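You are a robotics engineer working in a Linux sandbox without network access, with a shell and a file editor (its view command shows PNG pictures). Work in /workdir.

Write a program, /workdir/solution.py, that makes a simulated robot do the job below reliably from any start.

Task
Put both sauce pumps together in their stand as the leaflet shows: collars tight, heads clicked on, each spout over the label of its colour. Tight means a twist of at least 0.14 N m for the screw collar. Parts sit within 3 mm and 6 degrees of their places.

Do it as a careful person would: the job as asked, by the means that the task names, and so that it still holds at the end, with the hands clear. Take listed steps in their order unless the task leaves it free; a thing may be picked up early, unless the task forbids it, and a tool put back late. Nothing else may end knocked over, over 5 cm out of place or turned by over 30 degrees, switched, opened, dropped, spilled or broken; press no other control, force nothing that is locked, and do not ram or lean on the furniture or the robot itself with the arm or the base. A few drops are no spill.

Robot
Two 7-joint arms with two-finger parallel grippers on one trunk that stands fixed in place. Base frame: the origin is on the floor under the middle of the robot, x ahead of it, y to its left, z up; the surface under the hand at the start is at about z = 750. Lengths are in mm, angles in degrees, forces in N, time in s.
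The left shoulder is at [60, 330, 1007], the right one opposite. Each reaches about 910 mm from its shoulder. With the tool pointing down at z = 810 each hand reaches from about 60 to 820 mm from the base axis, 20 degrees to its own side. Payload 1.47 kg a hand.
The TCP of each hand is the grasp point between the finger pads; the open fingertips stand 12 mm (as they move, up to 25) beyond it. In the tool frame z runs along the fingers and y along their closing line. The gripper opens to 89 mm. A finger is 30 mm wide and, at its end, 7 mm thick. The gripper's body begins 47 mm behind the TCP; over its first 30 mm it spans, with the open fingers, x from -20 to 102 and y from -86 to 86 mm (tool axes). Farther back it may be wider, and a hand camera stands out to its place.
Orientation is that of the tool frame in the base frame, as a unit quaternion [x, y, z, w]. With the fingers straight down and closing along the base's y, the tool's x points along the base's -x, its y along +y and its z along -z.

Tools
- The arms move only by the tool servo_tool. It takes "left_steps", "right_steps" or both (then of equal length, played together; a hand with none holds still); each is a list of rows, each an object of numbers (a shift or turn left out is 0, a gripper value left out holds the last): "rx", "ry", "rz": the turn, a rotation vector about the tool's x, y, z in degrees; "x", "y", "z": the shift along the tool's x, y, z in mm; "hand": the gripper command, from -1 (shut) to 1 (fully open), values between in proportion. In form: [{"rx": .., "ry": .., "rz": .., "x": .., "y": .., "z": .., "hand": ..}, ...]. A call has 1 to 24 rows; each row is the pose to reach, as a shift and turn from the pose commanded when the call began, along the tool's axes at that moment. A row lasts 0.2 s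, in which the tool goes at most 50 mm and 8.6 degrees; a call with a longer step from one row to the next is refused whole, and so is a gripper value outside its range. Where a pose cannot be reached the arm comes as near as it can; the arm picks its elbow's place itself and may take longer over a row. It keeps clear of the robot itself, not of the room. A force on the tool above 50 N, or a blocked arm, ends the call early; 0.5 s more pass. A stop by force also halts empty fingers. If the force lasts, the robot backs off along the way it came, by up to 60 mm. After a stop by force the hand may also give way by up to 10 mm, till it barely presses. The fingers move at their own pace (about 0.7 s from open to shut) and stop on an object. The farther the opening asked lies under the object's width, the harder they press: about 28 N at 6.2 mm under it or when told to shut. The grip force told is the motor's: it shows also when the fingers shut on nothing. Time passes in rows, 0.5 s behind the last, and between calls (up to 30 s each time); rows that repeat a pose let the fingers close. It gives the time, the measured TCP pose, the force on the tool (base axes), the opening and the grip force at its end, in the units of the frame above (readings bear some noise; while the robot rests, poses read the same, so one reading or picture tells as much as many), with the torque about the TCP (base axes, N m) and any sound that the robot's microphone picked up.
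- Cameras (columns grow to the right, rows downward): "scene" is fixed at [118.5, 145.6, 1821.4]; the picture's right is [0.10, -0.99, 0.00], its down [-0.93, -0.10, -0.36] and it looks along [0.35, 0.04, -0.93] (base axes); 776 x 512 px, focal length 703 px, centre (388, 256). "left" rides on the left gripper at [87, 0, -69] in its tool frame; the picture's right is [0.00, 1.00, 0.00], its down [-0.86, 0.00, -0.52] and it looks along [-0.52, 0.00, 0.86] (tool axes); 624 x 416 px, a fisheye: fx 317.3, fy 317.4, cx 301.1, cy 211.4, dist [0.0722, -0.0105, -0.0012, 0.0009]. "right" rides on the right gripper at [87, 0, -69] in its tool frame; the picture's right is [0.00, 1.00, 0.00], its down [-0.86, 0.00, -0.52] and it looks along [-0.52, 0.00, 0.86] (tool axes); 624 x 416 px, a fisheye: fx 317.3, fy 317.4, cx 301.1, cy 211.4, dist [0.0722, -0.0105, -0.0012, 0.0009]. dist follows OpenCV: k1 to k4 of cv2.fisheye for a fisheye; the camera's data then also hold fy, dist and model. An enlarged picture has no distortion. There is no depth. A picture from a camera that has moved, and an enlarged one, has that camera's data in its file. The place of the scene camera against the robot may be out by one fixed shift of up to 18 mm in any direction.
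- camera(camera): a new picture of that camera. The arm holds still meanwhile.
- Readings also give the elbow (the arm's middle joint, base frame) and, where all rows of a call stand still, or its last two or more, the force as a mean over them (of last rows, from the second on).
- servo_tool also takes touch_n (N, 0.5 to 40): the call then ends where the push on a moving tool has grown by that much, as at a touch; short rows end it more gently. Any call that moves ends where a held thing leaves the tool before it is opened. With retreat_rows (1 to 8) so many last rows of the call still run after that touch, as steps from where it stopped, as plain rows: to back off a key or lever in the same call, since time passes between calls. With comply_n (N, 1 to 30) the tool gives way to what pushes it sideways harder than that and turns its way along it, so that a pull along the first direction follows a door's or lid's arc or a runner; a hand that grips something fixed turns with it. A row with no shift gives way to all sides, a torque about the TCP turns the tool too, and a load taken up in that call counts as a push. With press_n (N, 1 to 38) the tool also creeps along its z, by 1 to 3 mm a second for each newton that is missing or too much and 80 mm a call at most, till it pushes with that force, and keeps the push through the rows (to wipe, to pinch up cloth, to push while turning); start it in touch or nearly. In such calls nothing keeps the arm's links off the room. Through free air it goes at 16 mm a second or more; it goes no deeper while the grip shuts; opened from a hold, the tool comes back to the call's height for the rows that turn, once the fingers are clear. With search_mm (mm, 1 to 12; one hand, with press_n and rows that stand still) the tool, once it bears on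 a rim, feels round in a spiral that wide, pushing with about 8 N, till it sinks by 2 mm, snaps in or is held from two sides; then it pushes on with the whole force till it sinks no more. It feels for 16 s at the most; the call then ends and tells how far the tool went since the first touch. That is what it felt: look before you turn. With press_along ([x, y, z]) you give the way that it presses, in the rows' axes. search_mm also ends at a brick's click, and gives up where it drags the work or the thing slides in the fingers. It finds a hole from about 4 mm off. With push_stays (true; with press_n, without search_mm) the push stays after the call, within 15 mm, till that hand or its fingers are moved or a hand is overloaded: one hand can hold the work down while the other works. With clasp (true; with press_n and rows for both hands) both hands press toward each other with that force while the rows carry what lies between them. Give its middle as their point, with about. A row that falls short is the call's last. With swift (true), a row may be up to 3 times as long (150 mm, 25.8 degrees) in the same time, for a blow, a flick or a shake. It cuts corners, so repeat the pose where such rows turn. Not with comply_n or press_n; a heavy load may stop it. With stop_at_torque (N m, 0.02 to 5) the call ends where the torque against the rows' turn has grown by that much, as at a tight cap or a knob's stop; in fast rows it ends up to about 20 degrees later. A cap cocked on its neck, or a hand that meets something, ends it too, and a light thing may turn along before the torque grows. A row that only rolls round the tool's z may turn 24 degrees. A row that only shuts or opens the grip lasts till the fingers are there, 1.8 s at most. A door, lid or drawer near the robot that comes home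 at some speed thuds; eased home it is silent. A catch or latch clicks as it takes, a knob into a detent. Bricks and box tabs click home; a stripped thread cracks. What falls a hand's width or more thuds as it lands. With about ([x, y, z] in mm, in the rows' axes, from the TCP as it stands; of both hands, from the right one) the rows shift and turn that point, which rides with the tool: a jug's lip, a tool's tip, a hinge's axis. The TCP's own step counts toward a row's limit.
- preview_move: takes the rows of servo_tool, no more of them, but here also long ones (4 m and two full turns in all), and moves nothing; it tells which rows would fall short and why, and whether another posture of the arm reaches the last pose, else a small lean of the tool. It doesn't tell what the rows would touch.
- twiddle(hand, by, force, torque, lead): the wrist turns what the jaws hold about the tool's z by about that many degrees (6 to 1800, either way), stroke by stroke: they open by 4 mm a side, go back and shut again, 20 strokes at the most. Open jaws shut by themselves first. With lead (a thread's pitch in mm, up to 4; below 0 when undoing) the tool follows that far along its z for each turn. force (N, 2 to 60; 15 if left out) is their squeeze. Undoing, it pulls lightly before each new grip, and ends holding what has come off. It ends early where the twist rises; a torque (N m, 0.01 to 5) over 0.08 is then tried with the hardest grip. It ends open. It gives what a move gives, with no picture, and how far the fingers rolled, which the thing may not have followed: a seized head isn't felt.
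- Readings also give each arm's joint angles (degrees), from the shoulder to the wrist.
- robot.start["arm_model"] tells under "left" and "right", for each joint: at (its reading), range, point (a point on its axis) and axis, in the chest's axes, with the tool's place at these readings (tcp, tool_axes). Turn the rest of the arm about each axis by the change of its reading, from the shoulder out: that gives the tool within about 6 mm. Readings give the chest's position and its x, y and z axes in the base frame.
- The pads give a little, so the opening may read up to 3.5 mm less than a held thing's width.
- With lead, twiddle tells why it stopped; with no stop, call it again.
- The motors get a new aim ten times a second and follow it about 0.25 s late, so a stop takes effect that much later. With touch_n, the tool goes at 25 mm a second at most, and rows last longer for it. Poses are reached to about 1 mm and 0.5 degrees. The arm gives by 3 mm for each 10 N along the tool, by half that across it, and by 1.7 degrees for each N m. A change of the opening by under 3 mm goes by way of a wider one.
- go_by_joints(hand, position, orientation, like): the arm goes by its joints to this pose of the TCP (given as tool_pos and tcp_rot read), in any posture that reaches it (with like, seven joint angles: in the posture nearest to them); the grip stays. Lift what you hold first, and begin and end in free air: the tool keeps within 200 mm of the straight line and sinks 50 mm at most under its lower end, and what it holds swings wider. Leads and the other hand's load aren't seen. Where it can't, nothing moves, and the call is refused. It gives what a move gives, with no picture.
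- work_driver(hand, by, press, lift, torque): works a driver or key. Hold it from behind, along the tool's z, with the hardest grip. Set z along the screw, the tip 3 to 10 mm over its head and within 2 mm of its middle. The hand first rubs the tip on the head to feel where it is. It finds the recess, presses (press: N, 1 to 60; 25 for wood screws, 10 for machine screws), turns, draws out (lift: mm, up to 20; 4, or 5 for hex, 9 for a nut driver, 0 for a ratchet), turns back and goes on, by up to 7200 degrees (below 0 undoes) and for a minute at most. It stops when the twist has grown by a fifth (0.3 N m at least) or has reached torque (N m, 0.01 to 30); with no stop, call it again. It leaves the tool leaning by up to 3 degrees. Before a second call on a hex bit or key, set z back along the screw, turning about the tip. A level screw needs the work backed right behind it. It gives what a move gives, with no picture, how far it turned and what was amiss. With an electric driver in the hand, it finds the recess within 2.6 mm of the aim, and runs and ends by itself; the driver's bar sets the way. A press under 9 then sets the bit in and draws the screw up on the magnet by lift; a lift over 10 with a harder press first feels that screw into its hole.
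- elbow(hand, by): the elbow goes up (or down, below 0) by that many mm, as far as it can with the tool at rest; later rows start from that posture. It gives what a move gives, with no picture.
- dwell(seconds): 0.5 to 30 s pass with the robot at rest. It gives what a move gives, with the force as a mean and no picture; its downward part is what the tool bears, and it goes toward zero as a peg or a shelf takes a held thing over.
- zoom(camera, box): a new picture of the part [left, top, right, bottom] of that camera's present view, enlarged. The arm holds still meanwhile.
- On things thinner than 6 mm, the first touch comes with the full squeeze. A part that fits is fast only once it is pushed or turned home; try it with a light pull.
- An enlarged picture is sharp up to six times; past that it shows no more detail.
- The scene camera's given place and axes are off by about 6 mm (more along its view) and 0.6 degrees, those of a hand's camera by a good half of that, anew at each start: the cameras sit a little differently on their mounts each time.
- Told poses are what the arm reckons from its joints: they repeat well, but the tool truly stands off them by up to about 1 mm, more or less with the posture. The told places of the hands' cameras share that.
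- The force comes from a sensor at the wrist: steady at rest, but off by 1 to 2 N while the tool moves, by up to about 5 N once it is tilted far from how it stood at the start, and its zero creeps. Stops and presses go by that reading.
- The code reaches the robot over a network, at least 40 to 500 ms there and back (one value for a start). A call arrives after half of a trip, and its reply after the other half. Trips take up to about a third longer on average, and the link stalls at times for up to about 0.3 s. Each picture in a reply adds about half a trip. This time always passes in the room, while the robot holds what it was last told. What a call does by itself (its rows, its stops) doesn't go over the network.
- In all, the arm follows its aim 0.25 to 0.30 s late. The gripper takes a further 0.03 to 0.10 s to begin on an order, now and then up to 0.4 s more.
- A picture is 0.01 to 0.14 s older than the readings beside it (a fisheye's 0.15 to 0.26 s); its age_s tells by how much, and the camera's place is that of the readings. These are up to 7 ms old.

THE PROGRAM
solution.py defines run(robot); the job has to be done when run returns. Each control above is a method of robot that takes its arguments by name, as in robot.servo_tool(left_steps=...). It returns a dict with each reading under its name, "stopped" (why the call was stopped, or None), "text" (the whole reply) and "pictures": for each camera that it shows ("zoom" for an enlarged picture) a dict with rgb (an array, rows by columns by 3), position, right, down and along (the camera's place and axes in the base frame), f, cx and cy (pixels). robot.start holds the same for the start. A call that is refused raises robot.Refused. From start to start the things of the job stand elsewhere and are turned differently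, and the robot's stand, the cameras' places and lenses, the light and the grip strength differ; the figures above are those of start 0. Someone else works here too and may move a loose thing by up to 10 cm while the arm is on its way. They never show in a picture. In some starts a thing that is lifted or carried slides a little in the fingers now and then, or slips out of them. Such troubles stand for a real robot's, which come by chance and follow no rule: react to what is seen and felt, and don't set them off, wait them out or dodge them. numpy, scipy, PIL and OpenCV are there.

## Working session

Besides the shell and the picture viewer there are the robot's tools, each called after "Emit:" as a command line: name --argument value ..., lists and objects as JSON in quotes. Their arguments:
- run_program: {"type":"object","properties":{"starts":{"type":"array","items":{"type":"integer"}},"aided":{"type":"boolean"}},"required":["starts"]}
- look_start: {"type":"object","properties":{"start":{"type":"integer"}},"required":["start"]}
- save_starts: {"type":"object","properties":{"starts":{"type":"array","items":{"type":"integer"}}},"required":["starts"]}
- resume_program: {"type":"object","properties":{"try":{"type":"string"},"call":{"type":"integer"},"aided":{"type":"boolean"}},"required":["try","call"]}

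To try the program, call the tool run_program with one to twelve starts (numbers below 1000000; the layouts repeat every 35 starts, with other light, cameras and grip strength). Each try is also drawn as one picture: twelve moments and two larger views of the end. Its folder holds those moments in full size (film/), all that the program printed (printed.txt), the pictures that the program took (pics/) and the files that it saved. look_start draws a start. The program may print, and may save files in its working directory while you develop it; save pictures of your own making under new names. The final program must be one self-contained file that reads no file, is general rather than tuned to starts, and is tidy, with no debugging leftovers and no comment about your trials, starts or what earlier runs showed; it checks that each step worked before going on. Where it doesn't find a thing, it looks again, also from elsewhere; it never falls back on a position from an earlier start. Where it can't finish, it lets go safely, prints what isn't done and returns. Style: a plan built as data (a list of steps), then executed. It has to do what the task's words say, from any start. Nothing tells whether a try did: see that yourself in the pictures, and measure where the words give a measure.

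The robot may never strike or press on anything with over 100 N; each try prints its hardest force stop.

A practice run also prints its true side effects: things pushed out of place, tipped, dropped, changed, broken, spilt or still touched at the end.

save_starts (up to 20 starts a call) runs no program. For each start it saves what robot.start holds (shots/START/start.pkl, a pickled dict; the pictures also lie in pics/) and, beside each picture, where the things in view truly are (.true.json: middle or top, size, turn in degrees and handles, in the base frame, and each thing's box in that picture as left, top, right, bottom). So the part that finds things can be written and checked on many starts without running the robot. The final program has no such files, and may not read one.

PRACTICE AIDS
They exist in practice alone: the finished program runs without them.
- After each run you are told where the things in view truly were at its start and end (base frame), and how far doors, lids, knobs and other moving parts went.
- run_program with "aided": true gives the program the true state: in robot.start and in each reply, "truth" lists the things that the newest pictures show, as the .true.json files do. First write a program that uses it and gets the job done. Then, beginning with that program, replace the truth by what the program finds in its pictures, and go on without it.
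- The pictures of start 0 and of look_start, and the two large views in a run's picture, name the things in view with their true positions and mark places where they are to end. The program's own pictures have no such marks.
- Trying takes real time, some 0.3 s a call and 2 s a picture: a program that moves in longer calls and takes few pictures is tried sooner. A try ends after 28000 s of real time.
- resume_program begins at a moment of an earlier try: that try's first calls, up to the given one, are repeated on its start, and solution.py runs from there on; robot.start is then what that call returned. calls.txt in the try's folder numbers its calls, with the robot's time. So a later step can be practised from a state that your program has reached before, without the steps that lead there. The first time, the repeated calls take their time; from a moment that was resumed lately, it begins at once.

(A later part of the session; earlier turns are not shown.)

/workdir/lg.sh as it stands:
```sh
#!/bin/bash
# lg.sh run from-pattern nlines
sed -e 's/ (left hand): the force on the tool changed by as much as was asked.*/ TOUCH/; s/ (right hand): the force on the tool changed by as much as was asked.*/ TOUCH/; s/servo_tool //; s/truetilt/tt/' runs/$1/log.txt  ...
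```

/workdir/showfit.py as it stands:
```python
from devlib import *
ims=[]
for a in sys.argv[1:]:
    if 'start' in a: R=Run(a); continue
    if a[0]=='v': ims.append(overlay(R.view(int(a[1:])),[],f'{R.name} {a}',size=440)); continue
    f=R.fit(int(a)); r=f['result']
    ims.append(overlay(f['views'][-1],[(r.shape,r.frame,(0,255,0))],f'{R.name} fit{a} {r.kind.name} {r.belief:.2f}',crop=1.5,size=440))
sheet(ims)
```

Emit:
run_program --starts '[0,1,2,9,10,14,18,20,21,24,4,5]' --aided true

```text
start 0: the program ran to its end; ended at 1912 s after 842 calls; force stops 0; side effects: none; picture: runs/018_start0/film.png
truly, at the start (base frame, mm): pump stand middle [498.0, 236.0, 774.0], turned 28.0 degrees; sauce jar middle [636.0, 614.0, 802.0], turned -111.0 degrees; jar lid middle [486.0, 565.0, 767.0], turned -14.0 degrees; pump barrel middle [661.0, 103.0, 803.0], turned -66.0 degrees; valve ball middle [572.0, -59.0, 765.0], turned -108.0 degrees; pump spring middle [504.0, 103.0, 781.0], turned 22.0 degrees; pump plunger middle [734.0, -22.0, 784.0], turned 58.0 degrees; sauce jar middle [627.0, 459.0, 802.0], turned 79.0 degrees; jar lid middle [455.0, 401.0, 765.0], turned -70.0 degrees; pump barrel middle [469.0, -88.0, 811.0], turned -165.0 degrees; valve ball middle [649.0, -219.0, 757.0], turned -136.0 degrees; pump spring middle [606.0, -240.0, 781.0], turned 132.0 degrees; pump plunger middle [684.0, -210.0, 758.0], turned 41.0 degrees; screw collar middle [553.0, 69.0, 763.0], turned 107.0 degrees; red pump head middle [486.0, -13.0, 770.0], turned 113.0 degrees; screw collar middle [555.0, -125.0, 766.0], turned -14.0 degrees
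truly, at the end (base frame, mm): pump stand middle [498.0, 236.0, 774.0], turned 28.0 degrees; sauce jar middle [458.0, 215.0, 802.0], turned -153.0 degrees; jar lid middle [458.0, 215.0, 849.0], turned 26.0 degrees; pump barrel middle [538.0, 258.0, 819.0], turned 116.0 degrees; valve ball middle [458.0, 215.0, 775.0], turned 62.0 degrees; pump spring middle [458.0, 215.0, 806.0], turned -136.0 degrees; pump plunger middle [458.0, 215.0, 871.0], turned 145.0 degrees; sauce jar middle [539.0, 258.0, 802.0], turned 27.0 degrees; jar lid middle [539.0, 258.0, 849.0], turned -154.0 degrees; pump barrel middle [458.0, 215.0, 819.0], turned 26.0 degrees; valve ball middle [538.0, 258.0, 775.0], turned -97.0 degrees; pump spring middle [538.0, 258.0, 806.0], turned -115.0 degrees; pump plunger middle [537.0, 258.0, 871.0], turned -172.0 degrees; screw collar middle [458.0, 215.0, 868.0], turned 105.0 degrees; red pump head middle [469.0, 194.0, 906.0], turned 28.0 degrees; screw collar middle [538.0, 258.0, 868.0], turned 63.0 degrees
While trying to fit the plunger of the green pump: the fingers did not get round the plunger.
While trying to see that the green spout is over its label: the stand is not where it was thought to be.
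While trying to see that the green spout is over its label: the stand is not where it was thought to be.
While trying to see that the green spout is over its label: the stand is not where it was thought to be.
While trying to see that the green spout is over its label: the stand is not where it was thought to be.
While trying to see that the green spout is over its label: the stand is not where it was thought to be.
While trying to see that the green spout is over its label: the stand is not where it was thought to be.
While trying to see that the green spout is over its label: the stand is not where it was thought to be.
While trying to see that the green spout is over its label: the stand is not where it was thought to be.
Not done: see that the green spout is over its label
sim 1912.2 real 3944 calls 842 views 171

start 1: the program ran to its end; ended at 2267 s after 973 calls; force stops 0; side effects: none; picture: runs/018_start1/film.png
truly, at the start (base frame, mm): pump stand middle [542.0, 77.0, 774.0], turned 34.0 degrees; sauce jar middle [691.0, 389.0, 798.0], turned -30.0 degrees; jar lid middle [525.0, 551.0, 764.0], turned -70.0 degrees; pump barrel middle [639.0, -359.0, 766.0], turned -177.0 degrees; valve ball middle [488.0, 209.0, 757.0], turned 75.0 degrees; pump spring middle [647.0, -197.0, 789.0], turned -49.0 degrees; pump plunger middle [391.0, 31.0, 784.0], turned -136.0 degrees; sauce jar middle [577.0, 288.0, 799.0], turned -96.0 degrees; jar lid middle [410.0, 448.0, 767.0], turned 0.0 degrees; pump barrel middle [677.0, -130.0, 803.0], turned -180.0 degrees; valve ball middle [362.0, -149.0, 757.0], turned 27.0 degrees; pump spring middle [366.0, -27.0, 781.0], turned -55.0 degrees; pump plunger middle [577.0, -163.0, 792.0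], turned 150.0 degrees; screw collar middle [485.0, -288.0, 764.0], turned 59.0 degrees; red pump head middle [418.0, -379.0, 762.0], turned 0.0 degrees; screw collar middle [557.0, -354.0, 758.0], turned 27.0 degrees
truly, at the end (base frame, mm): pump stand middle [539.0, 81.0, 774.0], turned 37.0 degrees; sauce jar middle [575.0, 110.0, 802.0], turned -144.0 degrees; jar lid middle [575.0, 110.0, 849.0], turned -144.0 degrees; pump barrel middle [575.0, 109.0, 819.0], turned -55.0 degrees; valve ball middle [575.0, 109.0, 775.0], turned 118.0 degrees; pump spring middle [575.0, 109.0, 806.0], turned -98.0 degrees; pump plunger middle [575.0, 109.0, 871.0], turned -117.0 degrees; sauce jar middle [502.0, 54.0, 802.0], turned -144.0 degrees; jar lid middle [502.0, 54.0, 849.0], turned -144.0 degrees; pump barrel middle [502.0, 54.0, 819.0], turned 34.0 degrees; valve ball middle [502.0, 54.0, 775.0], turned 104.0 degrees; pump spring middle [502.0, 54.0, 806.0], turned 113.0 degrees; pump plunger middle [502.0, 53.0, 871.0], turned 170.0 degrees; screw collar middle [575.0, 109.0, 868.0], turned 112.0 degrees; red pump head middle [419.0, -379.0, 762.0], turned 0.0 degrees; screw collar middle [502.0, 54.0, 868.0], turned -12.0 degrees
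While trying to fit the jar of the red pump: the fingers did not get round the jar.
While trying to fit the jar of the green pump: the jar is not where it was thought to be.
While trying to fit the spring of the green pump: the spring slipped out of the fingers.
While trying to fit the head of the red pump: the plunger is not where it was thought to be.
While trying to fit the head of the red pump: the collar is not where it was thought to be.
While trying to fit the head of the red pump: the collar is not where it was thought to be.
While trying to fit the head of the red pump: no red head is in sight that can be taken.
While trying to fit the head of the red pump: no red head is in sight that can be taken.
While trying to fit the head of the red pump: no red head is in sight that can be taken.
While trying to fit the head of the red pump: no red head is in sight that can be taken.
Not done: fit the head of the red pump; fit the head of the green pump; see that the red spout is over its label; see that the green spout is over its label
sim 2267.3 real 4446 calls 973 views 218

start 2: the program ran to its end; ended at 1125 s after 426 calls; force stops 0; side effects: none; picture: runs/018_start2/film.png
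truly, at the start (base frame, mm): pump stand middle [656.0, 205.0, 774.0], turned -97.0 degrees; sauce jar middle [729.0, 576.0, 800.0], turned -52.0 degrees; jar lid middle [598.0, 541.0, 767.0], turned 105.0 degrees; pump barrel middle [590.0, -63.0, 811.0], turned -28.0 degrees; valve ball middle [476.0, -155.0, 757.0], turned 75.0 degrees; pump spring middle [514.0, 74.0, 781.0], turned -9.0 degrees; pump plunger middle [538.0, 173.0, 784.0], turned -105.0 degrees; sauce jar middle [703.0, 465.0, 802.0], turned -86.0 degrees; jar lid middle [593.0, 436.0, 767.0], turned -77.0 degrees; pump barrel middle [783.0, -350.0, 766.0], turned 5.0 degrees; valve ball middle [764.0, -81.0, 757.0], turned -24.0 degrees; pump spring middle [646.0, 56.0, 781.0], turned -100.0 degrees; pump plunger middle [655.0, -284.0, 758.0], turned 176.0 degrees; screw collar middle [784.0, 190.0, 758.0], turned 81.0 degrees; red pump head middle [571.0, -318.0, 762.0], turned 55.0 degrees; screw collar middle [472.0, -83.0, 762.0], turned 120.0 degrees
truly, at the end (base frame, mm): pump stand middle [656.0, 205.0, 774.0], turned -97.0 degrees; sauce jar middle [784.0, 419.0, 782.0], turned -178.0 degrees; jar lid middle [598.0, 541.0, 767.0], turned 105.0 degrees; pump barrel middle [590.0, -63.0, 811.0], turned -28.0 degrees; valve ball middle [476.0, -155.0, 757.0], turned 75.0 degrees; pump spring middle [514.0, 74.0, 781.0], turned -9.0 degrees; pump plunger middle [538.0, 173.0, 784.0], turned -105.0 degrees; sauce jar middle [661.0, 250.0, 802.0], turned -97.0 degrees; jar lid middle [593.0, 436.0, 767.0], turned -77.0 degrees; pump barrel middle [783.0, -350.0, 766.0], turned 5.0 degrees; valve ball middle [764.0, -81.0, 757.0], turned -24.0 degrees; pump spring middle [646.0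, 56.0, 781.0], turned -100.0 degrees; pump plunger middle [655.0, -284.0, 758.0], turned 176.0 degrees; screw collar middle [784.0, 190.0, 758.0], turned 81.0 degrees; red pump head middle [571.0, -318.0, 762.0], turned 55.0 degrees; screw collar middle [472.0, -83.0, 762.0], turned 120.0 degrees
While trying to fit the jar of the green pump: the jar is not where it was thought to be.
While trying to fit the jar of the green pump: no jar is in sight that can be taken.
While trying to fit the jar of the green pump: the jar slipped out of the fingers.
While trying to fit the jar of the green pump: no jar is in sight that can be taken.
While trying to fit the jar of the green pump: no jar is in sight that can be taken.
While trying to fit the jar of the green pump: no jar is in sight that can be taken.
Not done: fit the jar of the green pump; fit the lid of the red pump; fit the lid of the green pump; fit the barrel of the red pump; fit the barrel of the green pump; fit the ball of the red pump; fit the ball of the green pump; fit the spring of the red pump; fit the spring of the green pump; fit the plunger of the red pump; fit the plunger of the green pump; fit the collar of the red pump; tighten the collar of the red pump; fit the collar of the green pump; tighten the collar of the green pump; fit the head of the red pump; fit the head of the green pump; see that the red spout is over its label; see that the green spout is over its label
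sim 1125.1 real 2739 calls 426 views 125

start 9: the simulator could not run this start; take another

start 10: the simulator could not run this start; take another

start 14: the simulator could not run this start; take another

start 18: the program ran to its end; ended at 2031 s after 833 calls; force stops 0; side effects: none; picture: runs/018_start18/film.png
truly, at the start (base frame, mm): pump stand middle [484.0, 233.0, 774.0], turned 73.0 degrees; sauce jar middle [626.0, 567.0, 799.0], turned -80.0 degrees; jar lid middle [614.0, 451.0, 764.0], turned -159.0 degrees; pump barrel middle [455.0, -226.0, 811.0], turned 96.0 degrees; valve ball middle [332.0, 237.0, 757.0], turned -81.0 degrees; pump spring middle [368.0, -67.0, 789.0], turned 116.0 degrees; pump plunger middle [549.0, -226.0, 792.0], turned 81.0 degrees; sauce jar middle [448.0, 424.0, 802.0], turned -28.0 degrees; jar lid middle [343.0, 135.0, 759.0], turned -9.0 degrees; pump barrel middle [620.0, -54.0, 803.0], turned 175.0 degrees; valve ball middle [493.0, -60.0, 765.0], turned -42.0 degrees; pump spring middle [434.0, 76.0, 781.0], turned -42.0 degrees; pump plunger middle [620.0, -169.0, 786.0], turned 120.0 degrees; screw collar middle [528.0, 86.0, 758.0], turned 95.0 degrees; red pump head middle [515.0, -137.0, 770.0], turned 169.0 degrees; screw collar middle [371.0, -282.0, 758.0], turned -138.0 degrees
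truly, at the end (base frame, mm): pump stand middle [484.0, 233.0, 774.0], turned 73.0 degrees; sauce jar middle [499.0, 278.0, 802.0], turned -107.0 degrees; jar lid middle [499.0, 278.0, 849.0], turned -107.0 degrees; pump barrel middle [470.0, 191.0, 819.0], turned 162.0 degrees; valve ball middle [470.0, 191.0, 775.0], turned -74.0 degrees; pump spring middle [500.0, 278.0, 806.0], turned -17.0 degrees; pump plunger middle [470.0, 191.0, 871.0], turned -57.0 degrees; sauce jar middle [471.0, 190.0, 802.0], turned -108.0 degrees; jar lid middle [470.0, 191.0, 849.0], turned 72.0 degrees; pump barrel middle [500.0, 278.0, 819.0], turned -107.0 degrees; valve ball middle [500.0, 278.0, 775.0], turned -111.0 degrees; pump spring middle [470.0, 191.0, 806.0], turned 154.0 degrees; pump plunger middle [620.0, -169.0, 786.0], turned 120.0 degrees; screw collar middle [528.0, 86.0, 758.0], turned 95.0 degrees; red pump head middle [515.0, -137.0, 770.0], turned 169.0 degrees; screw collar middle [371.0, -282.0, 758.0], turned -138.0 degrees
While trying to fit the plunger of the green pump: no plunger is in sight that can be taken.
While trying to fit the plunger of the green pump: no plunger is in sight that can be taken.
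While trying to fit the plunger of the green pump: no plunger is in sight that can be taken.
While trying to fit the plunger of the green pump: no plunger is in sight that can be taken.
Not done: fit the plunger of the green pump; fit the collar of the red pump; tighten the collar of the red pump; fit the collar of the green pump; tighten the collar of the green pump; fit the head of the red pump; fit the head of the green pump; see that the red spout is over its label; see that the green spout is over its label
sim 2030.4 real 4033 calls 833 views 211

start 20: the simulator could not run this start; take another

start 21: the simulator could not run this start; take another

start 24: the program did not end by itself; ended at 52 s after 34 calls; force stops 0; side effects: none; picture: runs/018_start24/film.png
truly, at the start (base frame, mm): pump stand middle [644.0, 309.0, 774.0], turned -87.0 degrees; sauce jar middle [528.0, 545.0, 802.0], turned 131.0 degrees; jar lid middle [546.0, 669.0, 767.0], turned -87.0 degrees; pump barrel middle [773.0, 27.0, 803.0], turned 44.0 degrees; valve ball middle [612.0, -187.0, 757.0], turned -179.0 degrees; pump spring middle [708.0, -18.0, 789.0], turned 149.0 degrees; pump plunger middle [494.0, -142.0, 784.0], turned 6.0 degrees; sauce jar middle [782.0, 584.0, 798.0], turned -157.0 degrees; jar lid middle [514.0, 303.0, 759.0], turned -155.0 degrees; pump barrel middle [664.0, 72.0, 811.0], turned 123.0 degrees; valve ball middle [513.0, -98.0, 765.0], turned -4.0 degrees; pump spring middle [580.0, -2.0, 789.0], turned 63.0 degrees; pump plunger middle [562.0, -87.0, 792.0], turned -19.0 degrees; screw collar middle [612.0, 162.0, 758.0], turned 125.0 degrees; red pump head middle [498.0, 11.0, 770.0], turned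 164.0 degrees; screw collar middle [690.0, -180.0, 758.0], turned -110.0 degrees
truly, at the end (base frame, mm): pump stand middle [644.0, 309.0, 774.0], turned -87.0 degrees; sauce jar middle [528.0, 545.0, 802.0], turned 131.0 degrees; jar lid middle [546.0, 669.0, 767.0], turned -87.0 degrees; pump barrel middle [773.0, 27.0, 803.0], turned 44.0 degrees; valve ball middle [612.0, -187.0, 757.0], turned -179.0 degrees; pump spring middle [708.0, -18.0, 789.0], turned 149.0 degrees; pump plunger middle [494.0, -142.0, 784.0], turned 6.0 degrees; sauce jar middle [782.0, 584.0, 798.0], turned -157.0 degrees; jar lid middle [514.0, 303.0, 759.0], turned -155.0 degrees; pump barrel middle [664.0, 72.0, 811.0], turned 123.0 degrees; valve ball middle [513.0, -98.0, 765.0], turned -4.0 degrees; pump spring middle [580.0, -2.0, 789.0], turned 63.0 degrees; pump plunger middle [562.0, -87.0, 792.0], turned -19.0 degrees; screw collar middle [612.0, 162.0, 758.0], turned 125.0 degrees; red pump head middle [498.0, 11.0, 770.0], turned 164.0 degrees; screw collar middle [690.0, -180.0, 758.0], turned -110.0 degrees

start 4: the simulator could not run this start; take another

start 5: the simulator could not run this start; take another
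```

```bash
cd /workdir; free -m; nproc; ls runs | grep 018; for s in 24 9 4; do echo "-- $s"; ls runs/018_start$s 2>/dev/null; tail -3 runs/018_start$s/log.txt 2>/dev/null| cut -c1-200; tail -3 runs/018_start$s/printed.txt 2>/dev/null; done; cat /sys/fs/cgroup/memory.max /sys/fs/cgroup/memory.peak /sys/fs/cgroup/memory.events 2>/dev/null; df -h /workdir | tail -1
```

```text
               total        used        free      shared  buff/cache   available
Mem:            3984         311        3576          13         320        3673
Swap:              0           0           0
2
018_start0
018_start1
018_start10
018_start14
018_start18
018_start2
018_start20
018_start21
018_start24
018_start4
018_start5
018_start9
-- 24
calls.txt
film
film.png
log.txt
pics
printed.txt
solution.py
     0 #0    == find the stand and the parts
-- 9
log.txt
pics
printed.txt
solution.py
     0 #0    == find the stand and the parts
    56 #34   scene0 10 views: jar:3.3 gh:2.6 rh:2.6 bal:2.6 lid:2.2 plu:2.1 bal:1.9 bar:1.8 plu:1.6 jar:1.5 bar:1.5 lid:1.1 spr:1.1(t7) spr:1.1(t88) missing {'collar': 2}
-- 4
log.txt
pics
printed.txt
solution.py
     0 #0    == find the stand and the parts
    67 #34   scene0 10 views: jar:2.6 jar:2.6 rh:2.3 lid:2.3 gh:2.2 col:2.1 bal:1.9 col:1.9 bal:1.8 bar:1.7 plu:1.6 plu:1.4 spr:1.0 missing {'lid': 1, 'barrel': 1, 'spring': 1}
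/dev/vda        252G  2.7G   79G   4% /
```

```bash
cd /workdir; ./lg.sh 018_start0 "== find" 8; ./lg.sh 018_start0 "== fit the plunger of the green" 42; ./lg.sh 018_start0 "== fit the head of the red" 50
```

```text
 0 #0 == find the stand and the parts
 55 #34 scene0 10 views: lid:3.0 jar:2.9 spr:2.8 gh:2.7 spr:2.3 rh:2.3 bal:2.3 lid:2.6(t8) col:2.2 bar:2.1 bal:2.1 col:2.3(t20) missing {'jar': 1, 'barrel': 1, 'plunger': 2}
 113 #59 scene1 18 views: jar:2.8 rh:2.7 gh:2.7 lid:2.6 bal:2.6 bal:2.6 jar:2.5 col:2.4 spr:2.3 lid:2.6(t8) spr:2.2 bar:2.2 plu:2.2 bar:2.1 col:2.3(t20) plu:1.9(t95) missing {}
 113 #59 == fit the jar of the red pump
 113 #59 pick jar [636.2 614.7 801.1] t0 cost 0.3 left tilt 0 yaw 159 tip [ 0. 0. 67.] w52.0
 147 #63 fit0 v18 jar b=3.11 d=[ 0.2 -0.4 -0.5] r=[-0. -0. -0.] tilt 0.1 err [ 0.4 0.3 -1.4] tt 0
 152 #66 fit1 v19 jar b=2.92 d=[0. 0. 0.3] r=[ 0. -0. -0.] tilt 0.1 err [ 0.5 0.3 -1.1] tt 0
 161 #70 gap 52.2 sq 27.4
 161 #70 insert jar red [456.7 215.4 758. ]
 808 #365 == fit the plunger of the green pump
 808 #365 pick plunger [ 683.5 -210.1 758.2] t95 cost 20.4 right tilt 10 yaw -48 tip [-3.9 0. 7. ] w20.3
 823 #371 fit78 v74 plunger b=2.12 d=[ 0.3 0. -0.2] r=[0.2 0.2 0. ] tilt 95.6 err [-0.2 -0.1 0.1] tt 95
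 830 #374 fit79 v75 plunger b=2.08 d=[ 0. -0.1 -0.4] r=[-0.1 -0.1 0.1] tilt 95.5 err [-0.2 -0.1 -0.3] tt 95
 836 #376 . [ 663. -185.5 788.8] F [0.4 0.5 0.2] gap 34.8 ['stopped in row 11 : TOUCH']
 836 #376 !! While trying to fit the plunger of the green pump: the fingers did not get round the plunger.
 839 #378 look_round [ 683.8 -210.1 757.7]
 869 #395 scene2 5 views: rh:2.7 gh:2.7 col:2.3(t20) col:2.3 plu:1.9(t95) missing {}
 869 #395 pick plunger [ 683.7 -210.1 757.7] t95 cost 18.3 right tilt 10 yaw 132 tip [-3.9 0. 7. ] w20.3
 883 #400 fit80 v81 plunger b=2.52 d=[-0.3 -0.1 0.1] r=[ 0.1 0.1 -0. ] tilt 95.4 err [-0.5 -0.2 -0.2] tt 95
 890 #403 fit81 v82 plunger b=2.11 d=[0. 0.2 0.2] r=[-0. -0. 0.] tilt 95.3 err [-0.5 -0. -0. ] tt 95
 898 #407 gap 20.0 sq 27.7
 898 #407 set_down [ 609.6 -268.3 760.6] tilt 92
 912 #413 fit82 v83 held plunger b=2.08 d=[-0.3 0.7 1.2] r=[-0. 0. 0.3] tilt 92.1 err [-0.2 0.1 0. ] tt 92
 918 #415 . [ 610.4 -267.8 779.4] F [0.7 0.6 0.7] gap 20.0 ['stopped in row 9 : TOUCH']
 918 #415 let_go foot [ 610.1 -268.2 760.4]
 923 #419 fit83 v84 plunger b=2.16 d=[ 0. -1.1 -1.3] r=[-0.2 -0. -0.5] tilt 92.4 err [ 0.1 -2.4 -0.2] tt 95
 923 #419 pick plunger [ 610.1 -235.4 757.8] t92 cost 9.0 right tilt 2 yaw 90 tip [-4. 0. 60.] w10.0
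 937 #425 fit84 v85 plunger b=2.05 d=[-0.3 1.8 -0.4] r=[-1.4 -0. -0.3] tilt 93.7 err [-0.2 -0.5 -0.6] tt 95
 944 #428 fit85 v86 plunger b=2.15 d=[-0. 0.6 0.8] r=[-1.6 0. 0. ] tilt 95.3 err [-0.2 0.1 0.2] tt 95
 952 #432 gap 10.0 sq 28.3
 952 #432 set_down [ 609.6 -200.4 760.6] tilt 92
 966 #438 fit86 v87 held plunger b=1.82 d=[-0. 0.7 0.2] r=[-0.3 0. -0.1] tilt 91.8 err [ 0.1 -0.4 0.2] tt 92
 971 #440 . [ 610.2 -261.8 779.4] F [0.7 0.4 0. ] gap 10.0 ['stopped in row 9 : TOUCH']
 971 #440 let_go foot [ 609.8 -200.5 760.6]
 976 #444 fit87 v88 plunger b=2.05 d=[ 0.9 -1. -0.2] r=[ 1.6 0. -0.8] tilt 93.9 err [-0.1 -0.4 1. ] tt 95
 976 #444 pick plunger [ 610.9 -235.4 759. ] t94 cost 7.4 right tilt 49 yaw 90 tip [ 4.9 0. 49.4] w10.0
 989 #449 fit88 v89 plunger b=2.19 d=[0. 0. 0.1] r=[ 0.6 0. -0.1] tilt 94.5 err [-0.1 -0.4 1.1] tt 95
 998 #452 fit89 v90 plunger b=2.10 d=[ 0.1 0.1 -0.1] r=[ 0.7 -0. -0. ] tilt 95.3 err [ 0. -0.3 1. ] tt 95
 1007 #456 gap 10.0 sq 27.6
 1007 #456 insert plunger green [540.9 256.4 836.6]
 1020 #462 fit90 v91 held plunger b=1.58 d=[ 0.2 0.1 -0.2] r=[-0. -0.4 0. ] tilt 0.3 err [-0.2 -1.6 0.7] tt 0
 1020 #462 fit91 v91 barrel b=3.36 d=[-0.2 -0.1 0. ] r=[ 0. 0. -0.] tilt 0.5 err [ 0.1 0.5 -0.3] tt 0
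 1025 #465 fit92 v92 held plunger b=1.60 d=[-0.4 0.3 0.1] r=[0.1 0.6 0. ] tilt 0.3 err [-0. -0.5 0.7] tt 0
 1025 #465 fit93 v92 barrel b=3.00 d=[-0.1 -0.1 0.2] r=[0. 0. 0.1] tilt 0.5 err [-0.1 0.4 -0.2] tt 0
 1032 #467 . [545.5 233.5 904.9] F [0.6 0.7 0.8] gap 10.0 ['stopped in row 16 : TOUCH']
 1032 #467 let_go foot [540.8 256.3 837.6]
 1037 #471 fit94 v93 plunger b=2.17 d=[0.4 0.2 0.3] r=[-0.1 -0.3 -0. ] tilt 0.3 err [-0. -0.8 0.1] tt 1
 1037 #471 install plunger green misfit [-0.4 0. 0.3 0.2 0.2 0. ]
 1037 #471 == fit the collar of the red pump
 1037 #471 pick collar [552.7 68.8 763.5] t20 cost 0.6 left tilt 20 yaw -109 tip [-0. 0. 4.] w37.2
 1057 #478 fit95 v94 collar b=2.37 d=[0.1 0.5 0.1] r=[-0.2 -0. 0. ] tilt 19.9 err [-0.3 0.3 0.6] tt 19
 1064 #481 fit96 v95 collar b=2.29 d=[ 0. -0.1 -0.3] r=[ 0. -0.6 0.2] tilt 19.8 err [-0.2 0.2 0.2] tt 19
 1381 #558 == fit the head of the red pump
 1381 #558 pick red head [485.9 -13. 769.9] t0 cost 0.7 left tilt 0 yaw 38 tip [ 0. -0. 11.] w32.9
 1390 #564 fit121 v110 red head b=3.22 d=[0. 0.5 0. ] r=[ 0.1 0. -0. ] tilt 0.3 err [-0.1 0.5 -0. ] tt 0
 1396 #567 fit122 v111 red head b=3.27 d=[-0. 0.1 0.3] r=[ 0.1 0.1 -0. ] tilt 0.4 err [-0.1 0.6 0.3] tt 0
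 1405 #571 gap 31.4 sq 27.8
 1405 #571 insert head red [454.6 215.9 893.3]
 1412 #575 fit123 v112 held red head b=3.08 d=[0. 0.4 0.2] r=[-0.1 -0.1 0.5] tilt 0.4 err [-0.2 1. -0.4] tt 1
 1412 #575 fit124 v112 collar b=1.64 d=[ 1.5 -1.5 -0.1] r=[-0. -0. 0.] tilt 0.7 err [-0.5 0.1 1. ] tt 0
 1412 #575 fit125 v112 plunger b=2.30 d=[0.2 0.6 0. ] r=[-1.1 0.3 -0. ] tilt 1.1 err [-0.4 0.2 -0. ] tt 1
 1417 #578 fit126 v113 held red head b=2.89 d=[-0.4 -0.2 0.2] r=[-0.2 -0.1 -0.3] tilt 0.2 err [-0.2 0.8 -0.1] tt 0
 1417 #578 fit127 v113 collar b=1.78 d=[ 0. -0.3 -0. ] r=[-0. -0. 0.] tilt 0.7 err [-0.5 -0.2 1. ] tt 0
 1417 #578 fit128 v113 plunger b=2.28 d=[0.2 0.7 0. ] r=[-1.3 0.3 -0. ] tilt 1.3 err [-0.3 0. -0. ] tt 1
 1422 #580 . [457.1 216.2 936.7] F [-1.8 -2.5 0.6] gap 31.4 ['stopped in row 8 : TOUCH']
 1426 #581 . [458.5 215.7 929.9] F [-2.1 -2.4 2.9] gap 31.4 ['heard: snap', 'stopped in row 15 : TOUCH']
 1427 #582 let_go foot [457.2 215.3 894.4]
 1431 #584 install head red misfit [0.5 0. 0.9 0.2 0. 0.3]
 1431 #584 == fit the head of the green pump
 1431 #584 pick green head [ 415.7 -179.2 770.5] t0 cost 0.1 left tilt 0 yaw -142 tip [-0. 0. 11.] w32.9
 1440 #589 fit129 v114 green head b=3.25 d=[-0. 0.5 0.1] r=[0. 0.1 0. ] tilt 0.2 
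 1446 #592 fit130 v115 green head b=3.22 d=[ 0. -0. -0.1] r=[ 0. 0. -0.] tilt 0.2 
 1455 #596 gap 31.4 sq 27.7
 1455 #596 insert head green [538. 255.9 893.3]
 1464 #600 fit131 v116 held green head b=2.76 d=[-0.5 0.2 0.3] r=[-0. 0. -0.4] tilt 0.1 
 1464 #600 fit132 v116 collar b=1.54 d=[-1.6 1. 0.1] r=[-0.1 -0. -0. ] tilt 0.8 err [-0.3 -0.1 1. ] tt 0
 1464 #600 fit133 v116 plunger b=2.32 d=[-0.1 0.5 0.1] r=[-0.9 -0.3 0. ] tilt 0.9 err [-0.7 -0. 0.2] tt 0
 1470 #603 fit134 v117 held green head b=2.60 d=[-0.1 -0. 0. ] r=[-0.1 0. 0.1] tilt 0.1 
 1470 #603 fit135 v117 collar b=1.89 d=[-0. -0.1 0. ] r=[-0. 0. -0.] tilt 0.8 err [-0.3 -0.2 1. ] tt 0
 1470 #603 fit136 v117 plunger b=2.36 d=[-0.1 0.5 0.1] r=[-0.9 -0.2 0. ] tilt 0.9 err [-0.7 -0.1 0.2] tt 0
 1475 #605 . [537.4 258.6 935.3] F [-1.8 -2.9 0.7] gap 31.4 ['stopped in row 8 : TOUCH']
 1479 #606 . [538.5 258.5 928.8] F [-2. -2.8 3.5] gap 31.4 ['heard: snap', 'stopped in row 15 : TOUCH']
 1480 #607 let_go foot [536.9 258.2 894.6]
 1484 #609 install head green misfit [ 0.1 -0.4 1. -0.2 -0.3 -0.4]
 1484 #609 == see that the red spout is over its label
 1495 #617 fit137 v119 stand b=1.91 d=[ 3.1 -1. 0.5] r=[ 0.4 0.1 -0. ] tilt 0.4 err [-0.1 0.7 0.5] tt 0
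 1495 #617 fit138 v119 collar b=1.69 d=[-0.3 -0.7 -0.9] r=[ 0.1 0. -0. ] tilt 0.7 err [-0. 0.5 0. ] tt 0
 1495 #617 fit139 v119 red head b=1.45 d=[-0.6 -0.6 -0.1] r=[-0. 0. -0.2] tilt 0.1 err [-0.1 0.6 -0.1] tt 1
 1495 #617 spout red [ 0.6 -0.8 -0.1 0.1 0. 0.1] collar [-0.3 -1.2 -7.4 0.7 -0.2 -1.3]
 1495 #617 == see that the green spout is over its label
 1508 #623 fit140 v121 stand b=0.14 d=[ 2.4 -0.1 -0.2] r=[ 0. -0. -0.9] tilt 0.0 err [ 1.8 -1.1 -0.2] tt 0
 1508 #623 !! While trying to see that the green spout is over its label: the stand is not where it was thought to be.
 1508 #623 look_round [497.4 235. 774. ]
 1551 #647 scene3 5 views: missing {}
 1567 #654 fit141 v128 stand b=-0.00 d=[-0.2 2. 0.1] r=[-0. -0. 0.2] tilt 0.0 err [-0.3 2.9 0.1] tt 0
 1567 #654 !! While trying to see that the green spout is over its label: the stand is not where it was thought to be.
 1567 #654 look_round [497.9 236.9 774. ]
 1612 #678 scene4 5 views: missing {}
 1629 #685 fit142 v135 stand b=0.00 d=[0. 0. 0.] r=[ 0. 0. -0.] tilt 0.0 err [-0.2 0.7 -0. ] tt 0
 1629 #685 !! While trying to see that the green spout is over its label: the stand is not where it was thought to be.
 1629 #685 look_round [497.8 236.7 774. ]
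 1669 #709 scene5 5 views: missing {}
 1684 #716 fit143 v142 stand b=0.00 d=[0. 0. 0.] r=[0. 0. 0.] tilt 0.0 err [-0.5 0.6 -0.1] tt 0
```

```bash
cd /workdir && python3 showfit.py 018_start0 v118 v119 139 v120 v121 v127 v128 v135; ./lg.sh 018_start1 "== fit the jar of the red" 36;  ./lg.sh 018_start1 "== fit the spring of the green" 30; ./lg.sh 018_start1 "== fit the head of the red" 48
```

```text
 121 #62 == fit the jar of the red pump
 121 #62 pick jar [690.4 389.4 798.1] t5 cost 1.4 left tilt 5 yaw 60 tip [ 0. -0. 67.] w52.0
 156 #66 fit0 v19 jar b=3.12 d=[-0.7 -0.1 -1.1] r=[0.3 0.2 0. ] tilt 5.6 err [-1.3 0.2 -1. ] tt 6
 162 #69 fit1 v20 jar b=1.55 d=[-0.2 -0.1 -0.4] r=[-0. 0.1 -0. ] tilt 5.7 err [-62.5 -2.9 2.6] tt 0
 168 #71 . [696. 389.3 859.8] F [-0.5 0.4 1.8] gap 66.0 ['stopped in row 9 : TOUCH']
 168 #71 !! While trying to fit the jar of the red pump: the fingers did not get round the jar.
 172 #73 look_round [689.5 389.1 796.6]
 254 #96 fit2 v27 closer jar b=2.63 at [753. 391. 793.3] tilt 0 err [-0. 0. -0.7] tt 0
 254 #96 scene2 5 views: rh:2.6 gh:2.5 bal:2.4 bal:2.3 bar:2.3 lid:2.2 col:2.1 plu:2.1 lid:2.3(t8) spr:1.9 col:2.1(t20) spr:1.8 plu:1.5 bar:1.7(t88) jar:2.8(t12) jar:2.6 missing {}
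 254 #96 pick jar [576.8 287.9 798.8] t12 cost 1.7 left tilt 12 yaw -6 tip [ 0. -0. 67.] w52.0
 263 #100 fit3 v28 jar b=2.99 d=[-0.1 0.9 -0.6] r=[ 0.2 0.1 -0. ] tilt 12.4 err [-0.3 0.8 -0.8] tt 12
 269 #103 fit4 v29 jar b=2.84 d=[ 0. 0.1 -0. ] r=[0. 0. 0.] tilt 12.4 err [-0.3 0.9 -0.8] tt 12
 279 #107 gap 52.0 sq 27.9
 279 #107 insert jar red [503.4 51.2 758. ]
 287 #112 fit5 v30 held jar b=2.44 d=[-0.1 0.6 -1.9] r=[0.2 0.1 0.1] tilt 0.4 err [-0.2 1.1 -0.5] tt 0
 287 #112 fit6 v30 stand b=2.33 d=[ 0.5 0.6 -0.3] r=[ 0. 0.1 -0. ] tilt 0.1 err [-0. 0.8 -0.3] tt 0
 292 #115 fit7 v31 held jar b=2.61 d=[ 0.2 -0.3 -0.3] r=[ 0. 0. -0.1] tilt 0.3 err [-0.1 0.6 -0.6] tt 1
 292 #115 fit8 v31 stand b=2.31 d=[ 0.1 0. -0.6] r=[ 0.1 0.2 -0. ] tilt 0.2 err [ 0. 0.8 -0.6] tt 0
 300 #117 . [504. 52.1 848.8] F [-0.2 0. 0.5] gap 52.0 ['stopped in row 17 : TOUCH']
 300 #117 let_go foot [504.3 52. 757.4]
 305 #121 fit9 v32 jar b=2.78 d=[-0.2 0.1 -0.5] r=[ 0.2 -0. 0.1] tilt 0.1 err [ 0.1 1.3 -1.1] tt 0
 305 #121 install jar red misfit [ 0.3 0.2 -1.1 0.1 -0.1 0.1]
 305 #121 == fit the jar of the green pump
 305 #121 pick jar [753. 391. 793.3] t0 cost 3.6 left tilt 0 yaw 61 tip [-0. 38. 51.] w52.0
 316 #127 fit10 v33 jar b=2.62 d=[-0.3 0.7 -0.3] r=[ 0.3 -0.5 0.2] tilt 0.4 err [-0.3 0.7 -1. ] tt 0
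 322 #130 fit11 v34 jar b=2.43 d=[-0.1 0.1 0.1] r=[0.1 0.2 0. ] tilt 0.3 err [-0.4 0.8 -0.9] tt 0
 334 #134 gap 52.0 sq 27.4
 334 #134 insert jar green [580. 103.7 758. ]
 344 #139 fit12 v35 held jar b=1.66 d=[ 0.6 -0.3 0.3] r=[ 3.7 2.7 -0.3] tilt 4.6 err [ 0.6 -1.3 -0.1] tt 0
 344 #139 fit13 v35 stand b=2.39 d=[ 0.1 -0.2 -0.1] r=[ 0. 0. -0.] tilt 0.0 err [ 0.1 0.6 -0.1] tt 0
 351 #142 fit14 v36 held jar b=1.60 d=[ 0. -0.1 0.4] r=[ 0.1 0.1 -0.1] tilt 0.5 err [ 1.2 -0.9 -0.2] tt 4
 351 #142 fit15 v36 stand b=2.31 d=[-0.1 -0. -0.1] r=[0. 0. 0.] tilt 0.0 err [ 0. 0.6 -0.1] tt 0
 356 #144 . [556.7 137.8 861.6] F [-0.6 -0.3 0.3] gap 52.0 ['stopped in row 8 : TOUCH']
 360 #146 . [557.6 136.4 861.7] F [-0.3 0.4 1.7] gap 52.0 ['stopped in row 6 : TOUCH']
 364 #148 . [556. 138. 845.7] F [ 1.7 -1. -1.9] gap 52.0 ['stopped in row 9 : TOUCH']
 368 #150 . [553.9 137.7 848. ] F [ 0.1 0.2 -0.3] gap 52.0 ['stopped in row 3 : TOUCH']
 371 #152 . [557.1 138.8 849.5] F [ 0.3 -0.4 -0.6] gap 52.0 ['stopped in row 2 : TOUCH']
 959 #435 == fit the spring of the green pump
 959 #435 pick spring [ 646.7 -196.7 787.9] t0 cost 2.6 right tilt 0 yaw 15 tip [ 0. -0. 47.] w18.6
 976 #442 fit76 v87 spring b=2.27 d=[-0.2 0.5 0.1] r=[ 0.2 -0.2 -0. ] tilt 0.1 err [-0.5 0.8 -0.9] tt 0
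 983 #445 fit77 v88 spring b=2.33 d=[ 0. -0.2 -0.1] r=[-0.1 0.3 0. ] tilt 0.3 err [-0.4 0.6 -1. ] tt 0
 993 #449 gap 18.7 sq 27.9
 993 #449 insert spring green [575.9 109.4 774.6]
 995 #450 . [ 646.3 -196.5 968.2] F [-0.9 0.2 0.3] gap 0.0 ['heard: thud']
 995 #450 !! While trying to fit the spring of the green pump: the spring slipped out of the fingers.
 998 #452 look_round [ 646.3 -196.5 968.2]
 1047 #474 fit78 v95 closer spring b=2.14 at [ 646.3 -195.2 788.4] tilt 2 err [-0.7 0.8 -0.6] tt 0
 1047 #474 scene4 5 views: rh:2.6 gh:2.5 plu:2.1 col:2.2 col:2.2(t20) plu:1.6 spr:2.1 missing {}
 1047 #474 pick spring [ 646.3 -195.2 788.4] t2 cost 2.6 right tilt 2 yaw 149 tip [ 0. -0. 47.] w18.6
 1057 #479 fit79 v96 spring b=2.57 d=[-0.6 -0.4 -0.1] r=[1.4 0.6 0. ] tilt 0.5 err [-1.3 0.4 -0.6] tt 0
 1064 #482 fit80 v97 spring b=2.88 d=[-0. 0.2 0.7] r=[ 0.2 -0.2 0. ] tilt 0.5 err [-1.3 0.6 0. ] tt 0
 1073 #486 gap 18.7 sq 28.4
 1073 #486 insert spring green [575.9 109.4 774.6]
 1082 #491 fit81 v98 held spring b=3.87 d=[-0. 0. -0.3] r=[-0.2 -0.3 0. ] tilt 0.6 err [-1.1 0.4 -0.6] tt 0
 1082 #491 fit82 v98 barrel b=3.05 d=[-1. 0. -0.] r=[-0. -0. 0.1] tilt 0.8 err [ 0.4 1. -0.4] tt 0
 1087 #494 fit83 v99 held spring b=3.53 d=[ 0. -0.5 -0.1] r=[-0.2 0.1 0. ] tilt 0.1 err [-0.9 0.7 -0.1] tt 1
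 1087 #494 fit84 v99 barrel b=2.68 d=[ 0. -0.2 0.1] r=[-0. -0. 0.1] tilt 0.8 err [ 0.5 0.8 -0.3] tt 0
 1095 #496 let_go foot [574.9 109.7 826.6]
 1099 #498 bore_is_blue green
 1111 #504 fit85 v100 barrel b=2.90 d=[ 0.3 0.5 -0. ] r=[-0. 0. -0.] tilt 0.8 err [ 0.8 1.3 -0.3] tt 0
 1111 #504 blue False
 1111 #504 install spring green misfit [-0. -0. -0. -0. -0. -0.]
 1111 #504 == fit the plunger of the red pump
 1111 #504 pick plunger [ 576.6 -162.7 792.2] t0 cost 0.0 right tilt 0 yaw -75 tip [-0. -0. 52.] w10.0
 1129 #510 fit86 v101 plunger b=2.35 d=[ 0.3 -0.1 -0.1] r=[-0.1 -0.2 -0. ] tilt 0.2 err [-0.1 0.2 0.1] tt 0
 1136 #513 fit87 v102 plunger b=2.19 d=[0. 0.1 0. ] r=[0. 0. 0.] tilt 0.1 err [-0.1 0.3 0.2] tt 0
 1144 #517 gap 9.9 sq 27.9
 1144 #517 insert plunger red [503.2 54.4 836.7]
 1566 #646 == fit the head of the red pump
 1566 #646 pick red head [ 418. -378.2 763.1] t0 cost 0.1 right tilt 0 yaw -90 tip [-0. -0. 11.] w32.9
 1581 #652 fit126 v127 red head b=3.35 d=[ 0.3 -0.5 0. ] r=[-0.1 -0.1 0.1] tilt 0.3 err [0.4 0.3 1.1] tt 0
 1588 #655 fit127 v128 red head b=3.30 d=[-0.1 -0.1 -0. ] r=[-0.1 -0. -0. ] tilt 0.1 err [0.3 0.2 1.1] tt 0
 1598 #659 gap 32.6 sq 28.0
 1598 #659 insert head red [502.5 53. 892.4]
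 1606 #663 fit128 v129 held red head b=2.67 d=[ 0.2 0.3 -0.3] r=[ 0.3 -0.1 0.1] tilt 0.1 err [ 0.3 -0.1 -0.1] tt 0
 1606 #663 fit129 v129 collar b=1.27 d=[-0.5 1.1 0.3] r=[-0. 0. -0.] tilt 0.8 err [ 0.1 -0.1 0.7] tt 0
 1606 #663 fit130 v129 plunger b=0.00 d=[0. 0. 0.] r=[0. 0. 0.] tilt 0.0 err [ 0.2 1.2 -1.6] tt 0
 1606 #663 !! While trying to fit the head of the red pump: the plunger is not where it was thought to be.
 1606 #663 set_down [ 418.4 -355.7 750.6] tilt 0
 1616 #667 fit131 v130 held red head b=2.96 d=[-0. -0. -0.3] r=[ 0.1 -0. -0.2] tilt 0.2 err [0.1 0.3 0.4] tt 0
 1621 #669 . [ 418.8 -354.7 786.4] F [-1.5 0.1 0.3] gap 32.6 ['stopped in row 8 : TOUCH']
 1621 #669 let_go foot [ 419.2 -355.4 750.3]
 1625 #671 look_round [536.9 81.6 773.7]
 1667 #690 scene5 5 views: gh:2.5 rh:1.0 missing {}
 1667 #690 pick red head [ 419. -378.5 762.7] t0 cost 1.5 right tilt 15 yaw 105 tip [-2.5 -0.7 11.3] w32.9
 1681 #695 fit132 v136 red head b=3.36 d=[-0.7 0.2 0.3] r=[ 0.1 -0.1 0.1] tilt 0.4 err [-0.7 0.7 1.1] tt 0
 1688 #698 fit133 v137 red head b=3.33 d=[-0. 0.1 0.2] r=[0. 0.2 0. ] tilt 0.2 err [-0.7 0.7 1.3] tt 0
 1698 #702 gap 31.6 sq 27.6
 1698 #702 insert head red [568.5 108.1 890.1]
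 1708 #706 fit134 v138 held red head b=2.64 d=[-0.4 0.3 -0.5] r=[-0.1 -0.1 0. ] tilt 2.1 err [0.5 0.4 0.6] tt 2
 1708 #706 fit135 v138 collar b=0.00 d=[0. 0. 0.] r=[0. 0. 0.] tilt 1.5 err [-5.7 -0.6 -0.2] tt 0
 1708 #706 !! While trying to fit the head of the red pump: the collar is not where it was thought to be.
 1708 #706 set_down [ 418.4 -355.1 750.9] tilt 0
 1718 #710 fit136 v139 held red head b=2.89 d=[-0.3 0.4 -0.3] r=[-0.1 0. -0.2] tilt 0.3 err [-0.2 0.3 0.3] tt 0
 1724 #712 . [ 419.4 -359.3 785.7] F [-2.1 0.1 0.6] gap 31.6 ['stopped in row 8 : TOUCH']
 1724 #712 let_go foot [ 418.3 -355.5 750.3]
 1728 #714 look_round [537.8 81.7 773.8]
 1766 #732 scene6 5 views: gh:2.5 rh:1.0 missing {}
 1766 #732 pick red head [ 418.3 -378.6 762.8] t0 cost 1.4 right tilt 0 yaw -75 tip [-0. 0. 11.] w32.9
 1779 #737 fit137 v145 red head b=3.35 d=[ 1. -0.1 0.2] r=[0.1 0.2 0.3] tilt 0.2 err [0.3 0.3 0.9] tt 0
 1785 #740 fit138 v146 red head b=2.91 d=[-0.2 -0.2 -0.3] r=[-0.1 0. 0. ] tilt 0.1 err [0.1 0.1 0.6] tt 0
 1795 #744 gap 31.6 sq 27.4
 1795 #744 insert head red [501. 54.8 878.8]
 1804 #749 fit139 v147 held red head b=2.88 d=[ 0.2 0. -0.1] r=[ 0.2 -0.1 0. ] tilt 1.9 err [-0. -0.3 -0.2] tt 2
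 1804 #749 fit140 v147 collar b=0.00 d=[0. 0. 0.] r=[0. 0. 0.] tilt 2.4 err [ -0.5 0.9 -10.1] tt 0
 1804 #749 !! While trying to fit the head of the red pump: the collar is not where it was thought to be.
 1804 #749 set_down [ 418.9 -355.8 750.2] tilt 0
 1814 #754 fit141 v148 held red head b=3.15 d=[-0. 0.3 -0. ] r=[ 0.1 -0.1 -0.2] tilt 0.4 err [ 0.4 0.2 -0.2] tt 0
 1819 #756 . [ 419.2 -355.4 786.2] F [-1.7 0.1 0.4] gap 31.6 ['stopped in row 8 : TOUCH']
 1819 #756 let_go foot [ 419.2 -355.5 749.8]
 1823 #758 look_round [537.5 81.8 772.9]
 1859 #776 scene7 5 views: gh:2.5 rh:1.0 missing {}
 1859 #776 !! While trying to fit the head of the red pump: no red head is in sight that can be taken.
 1987 #840 scene8 21 views: gh:2.4 rh:2.7 missing {}
 1987 #840 !! While trying to fit the head of the red pump: no red head is in sight that can be taken.
 2125 #907 scene9 22 views: gh:2.6 rh:2.7 missing {}
 2125 #907 !! While trying to fit the head of the red pump: no red head is in sight that can be taken.
```

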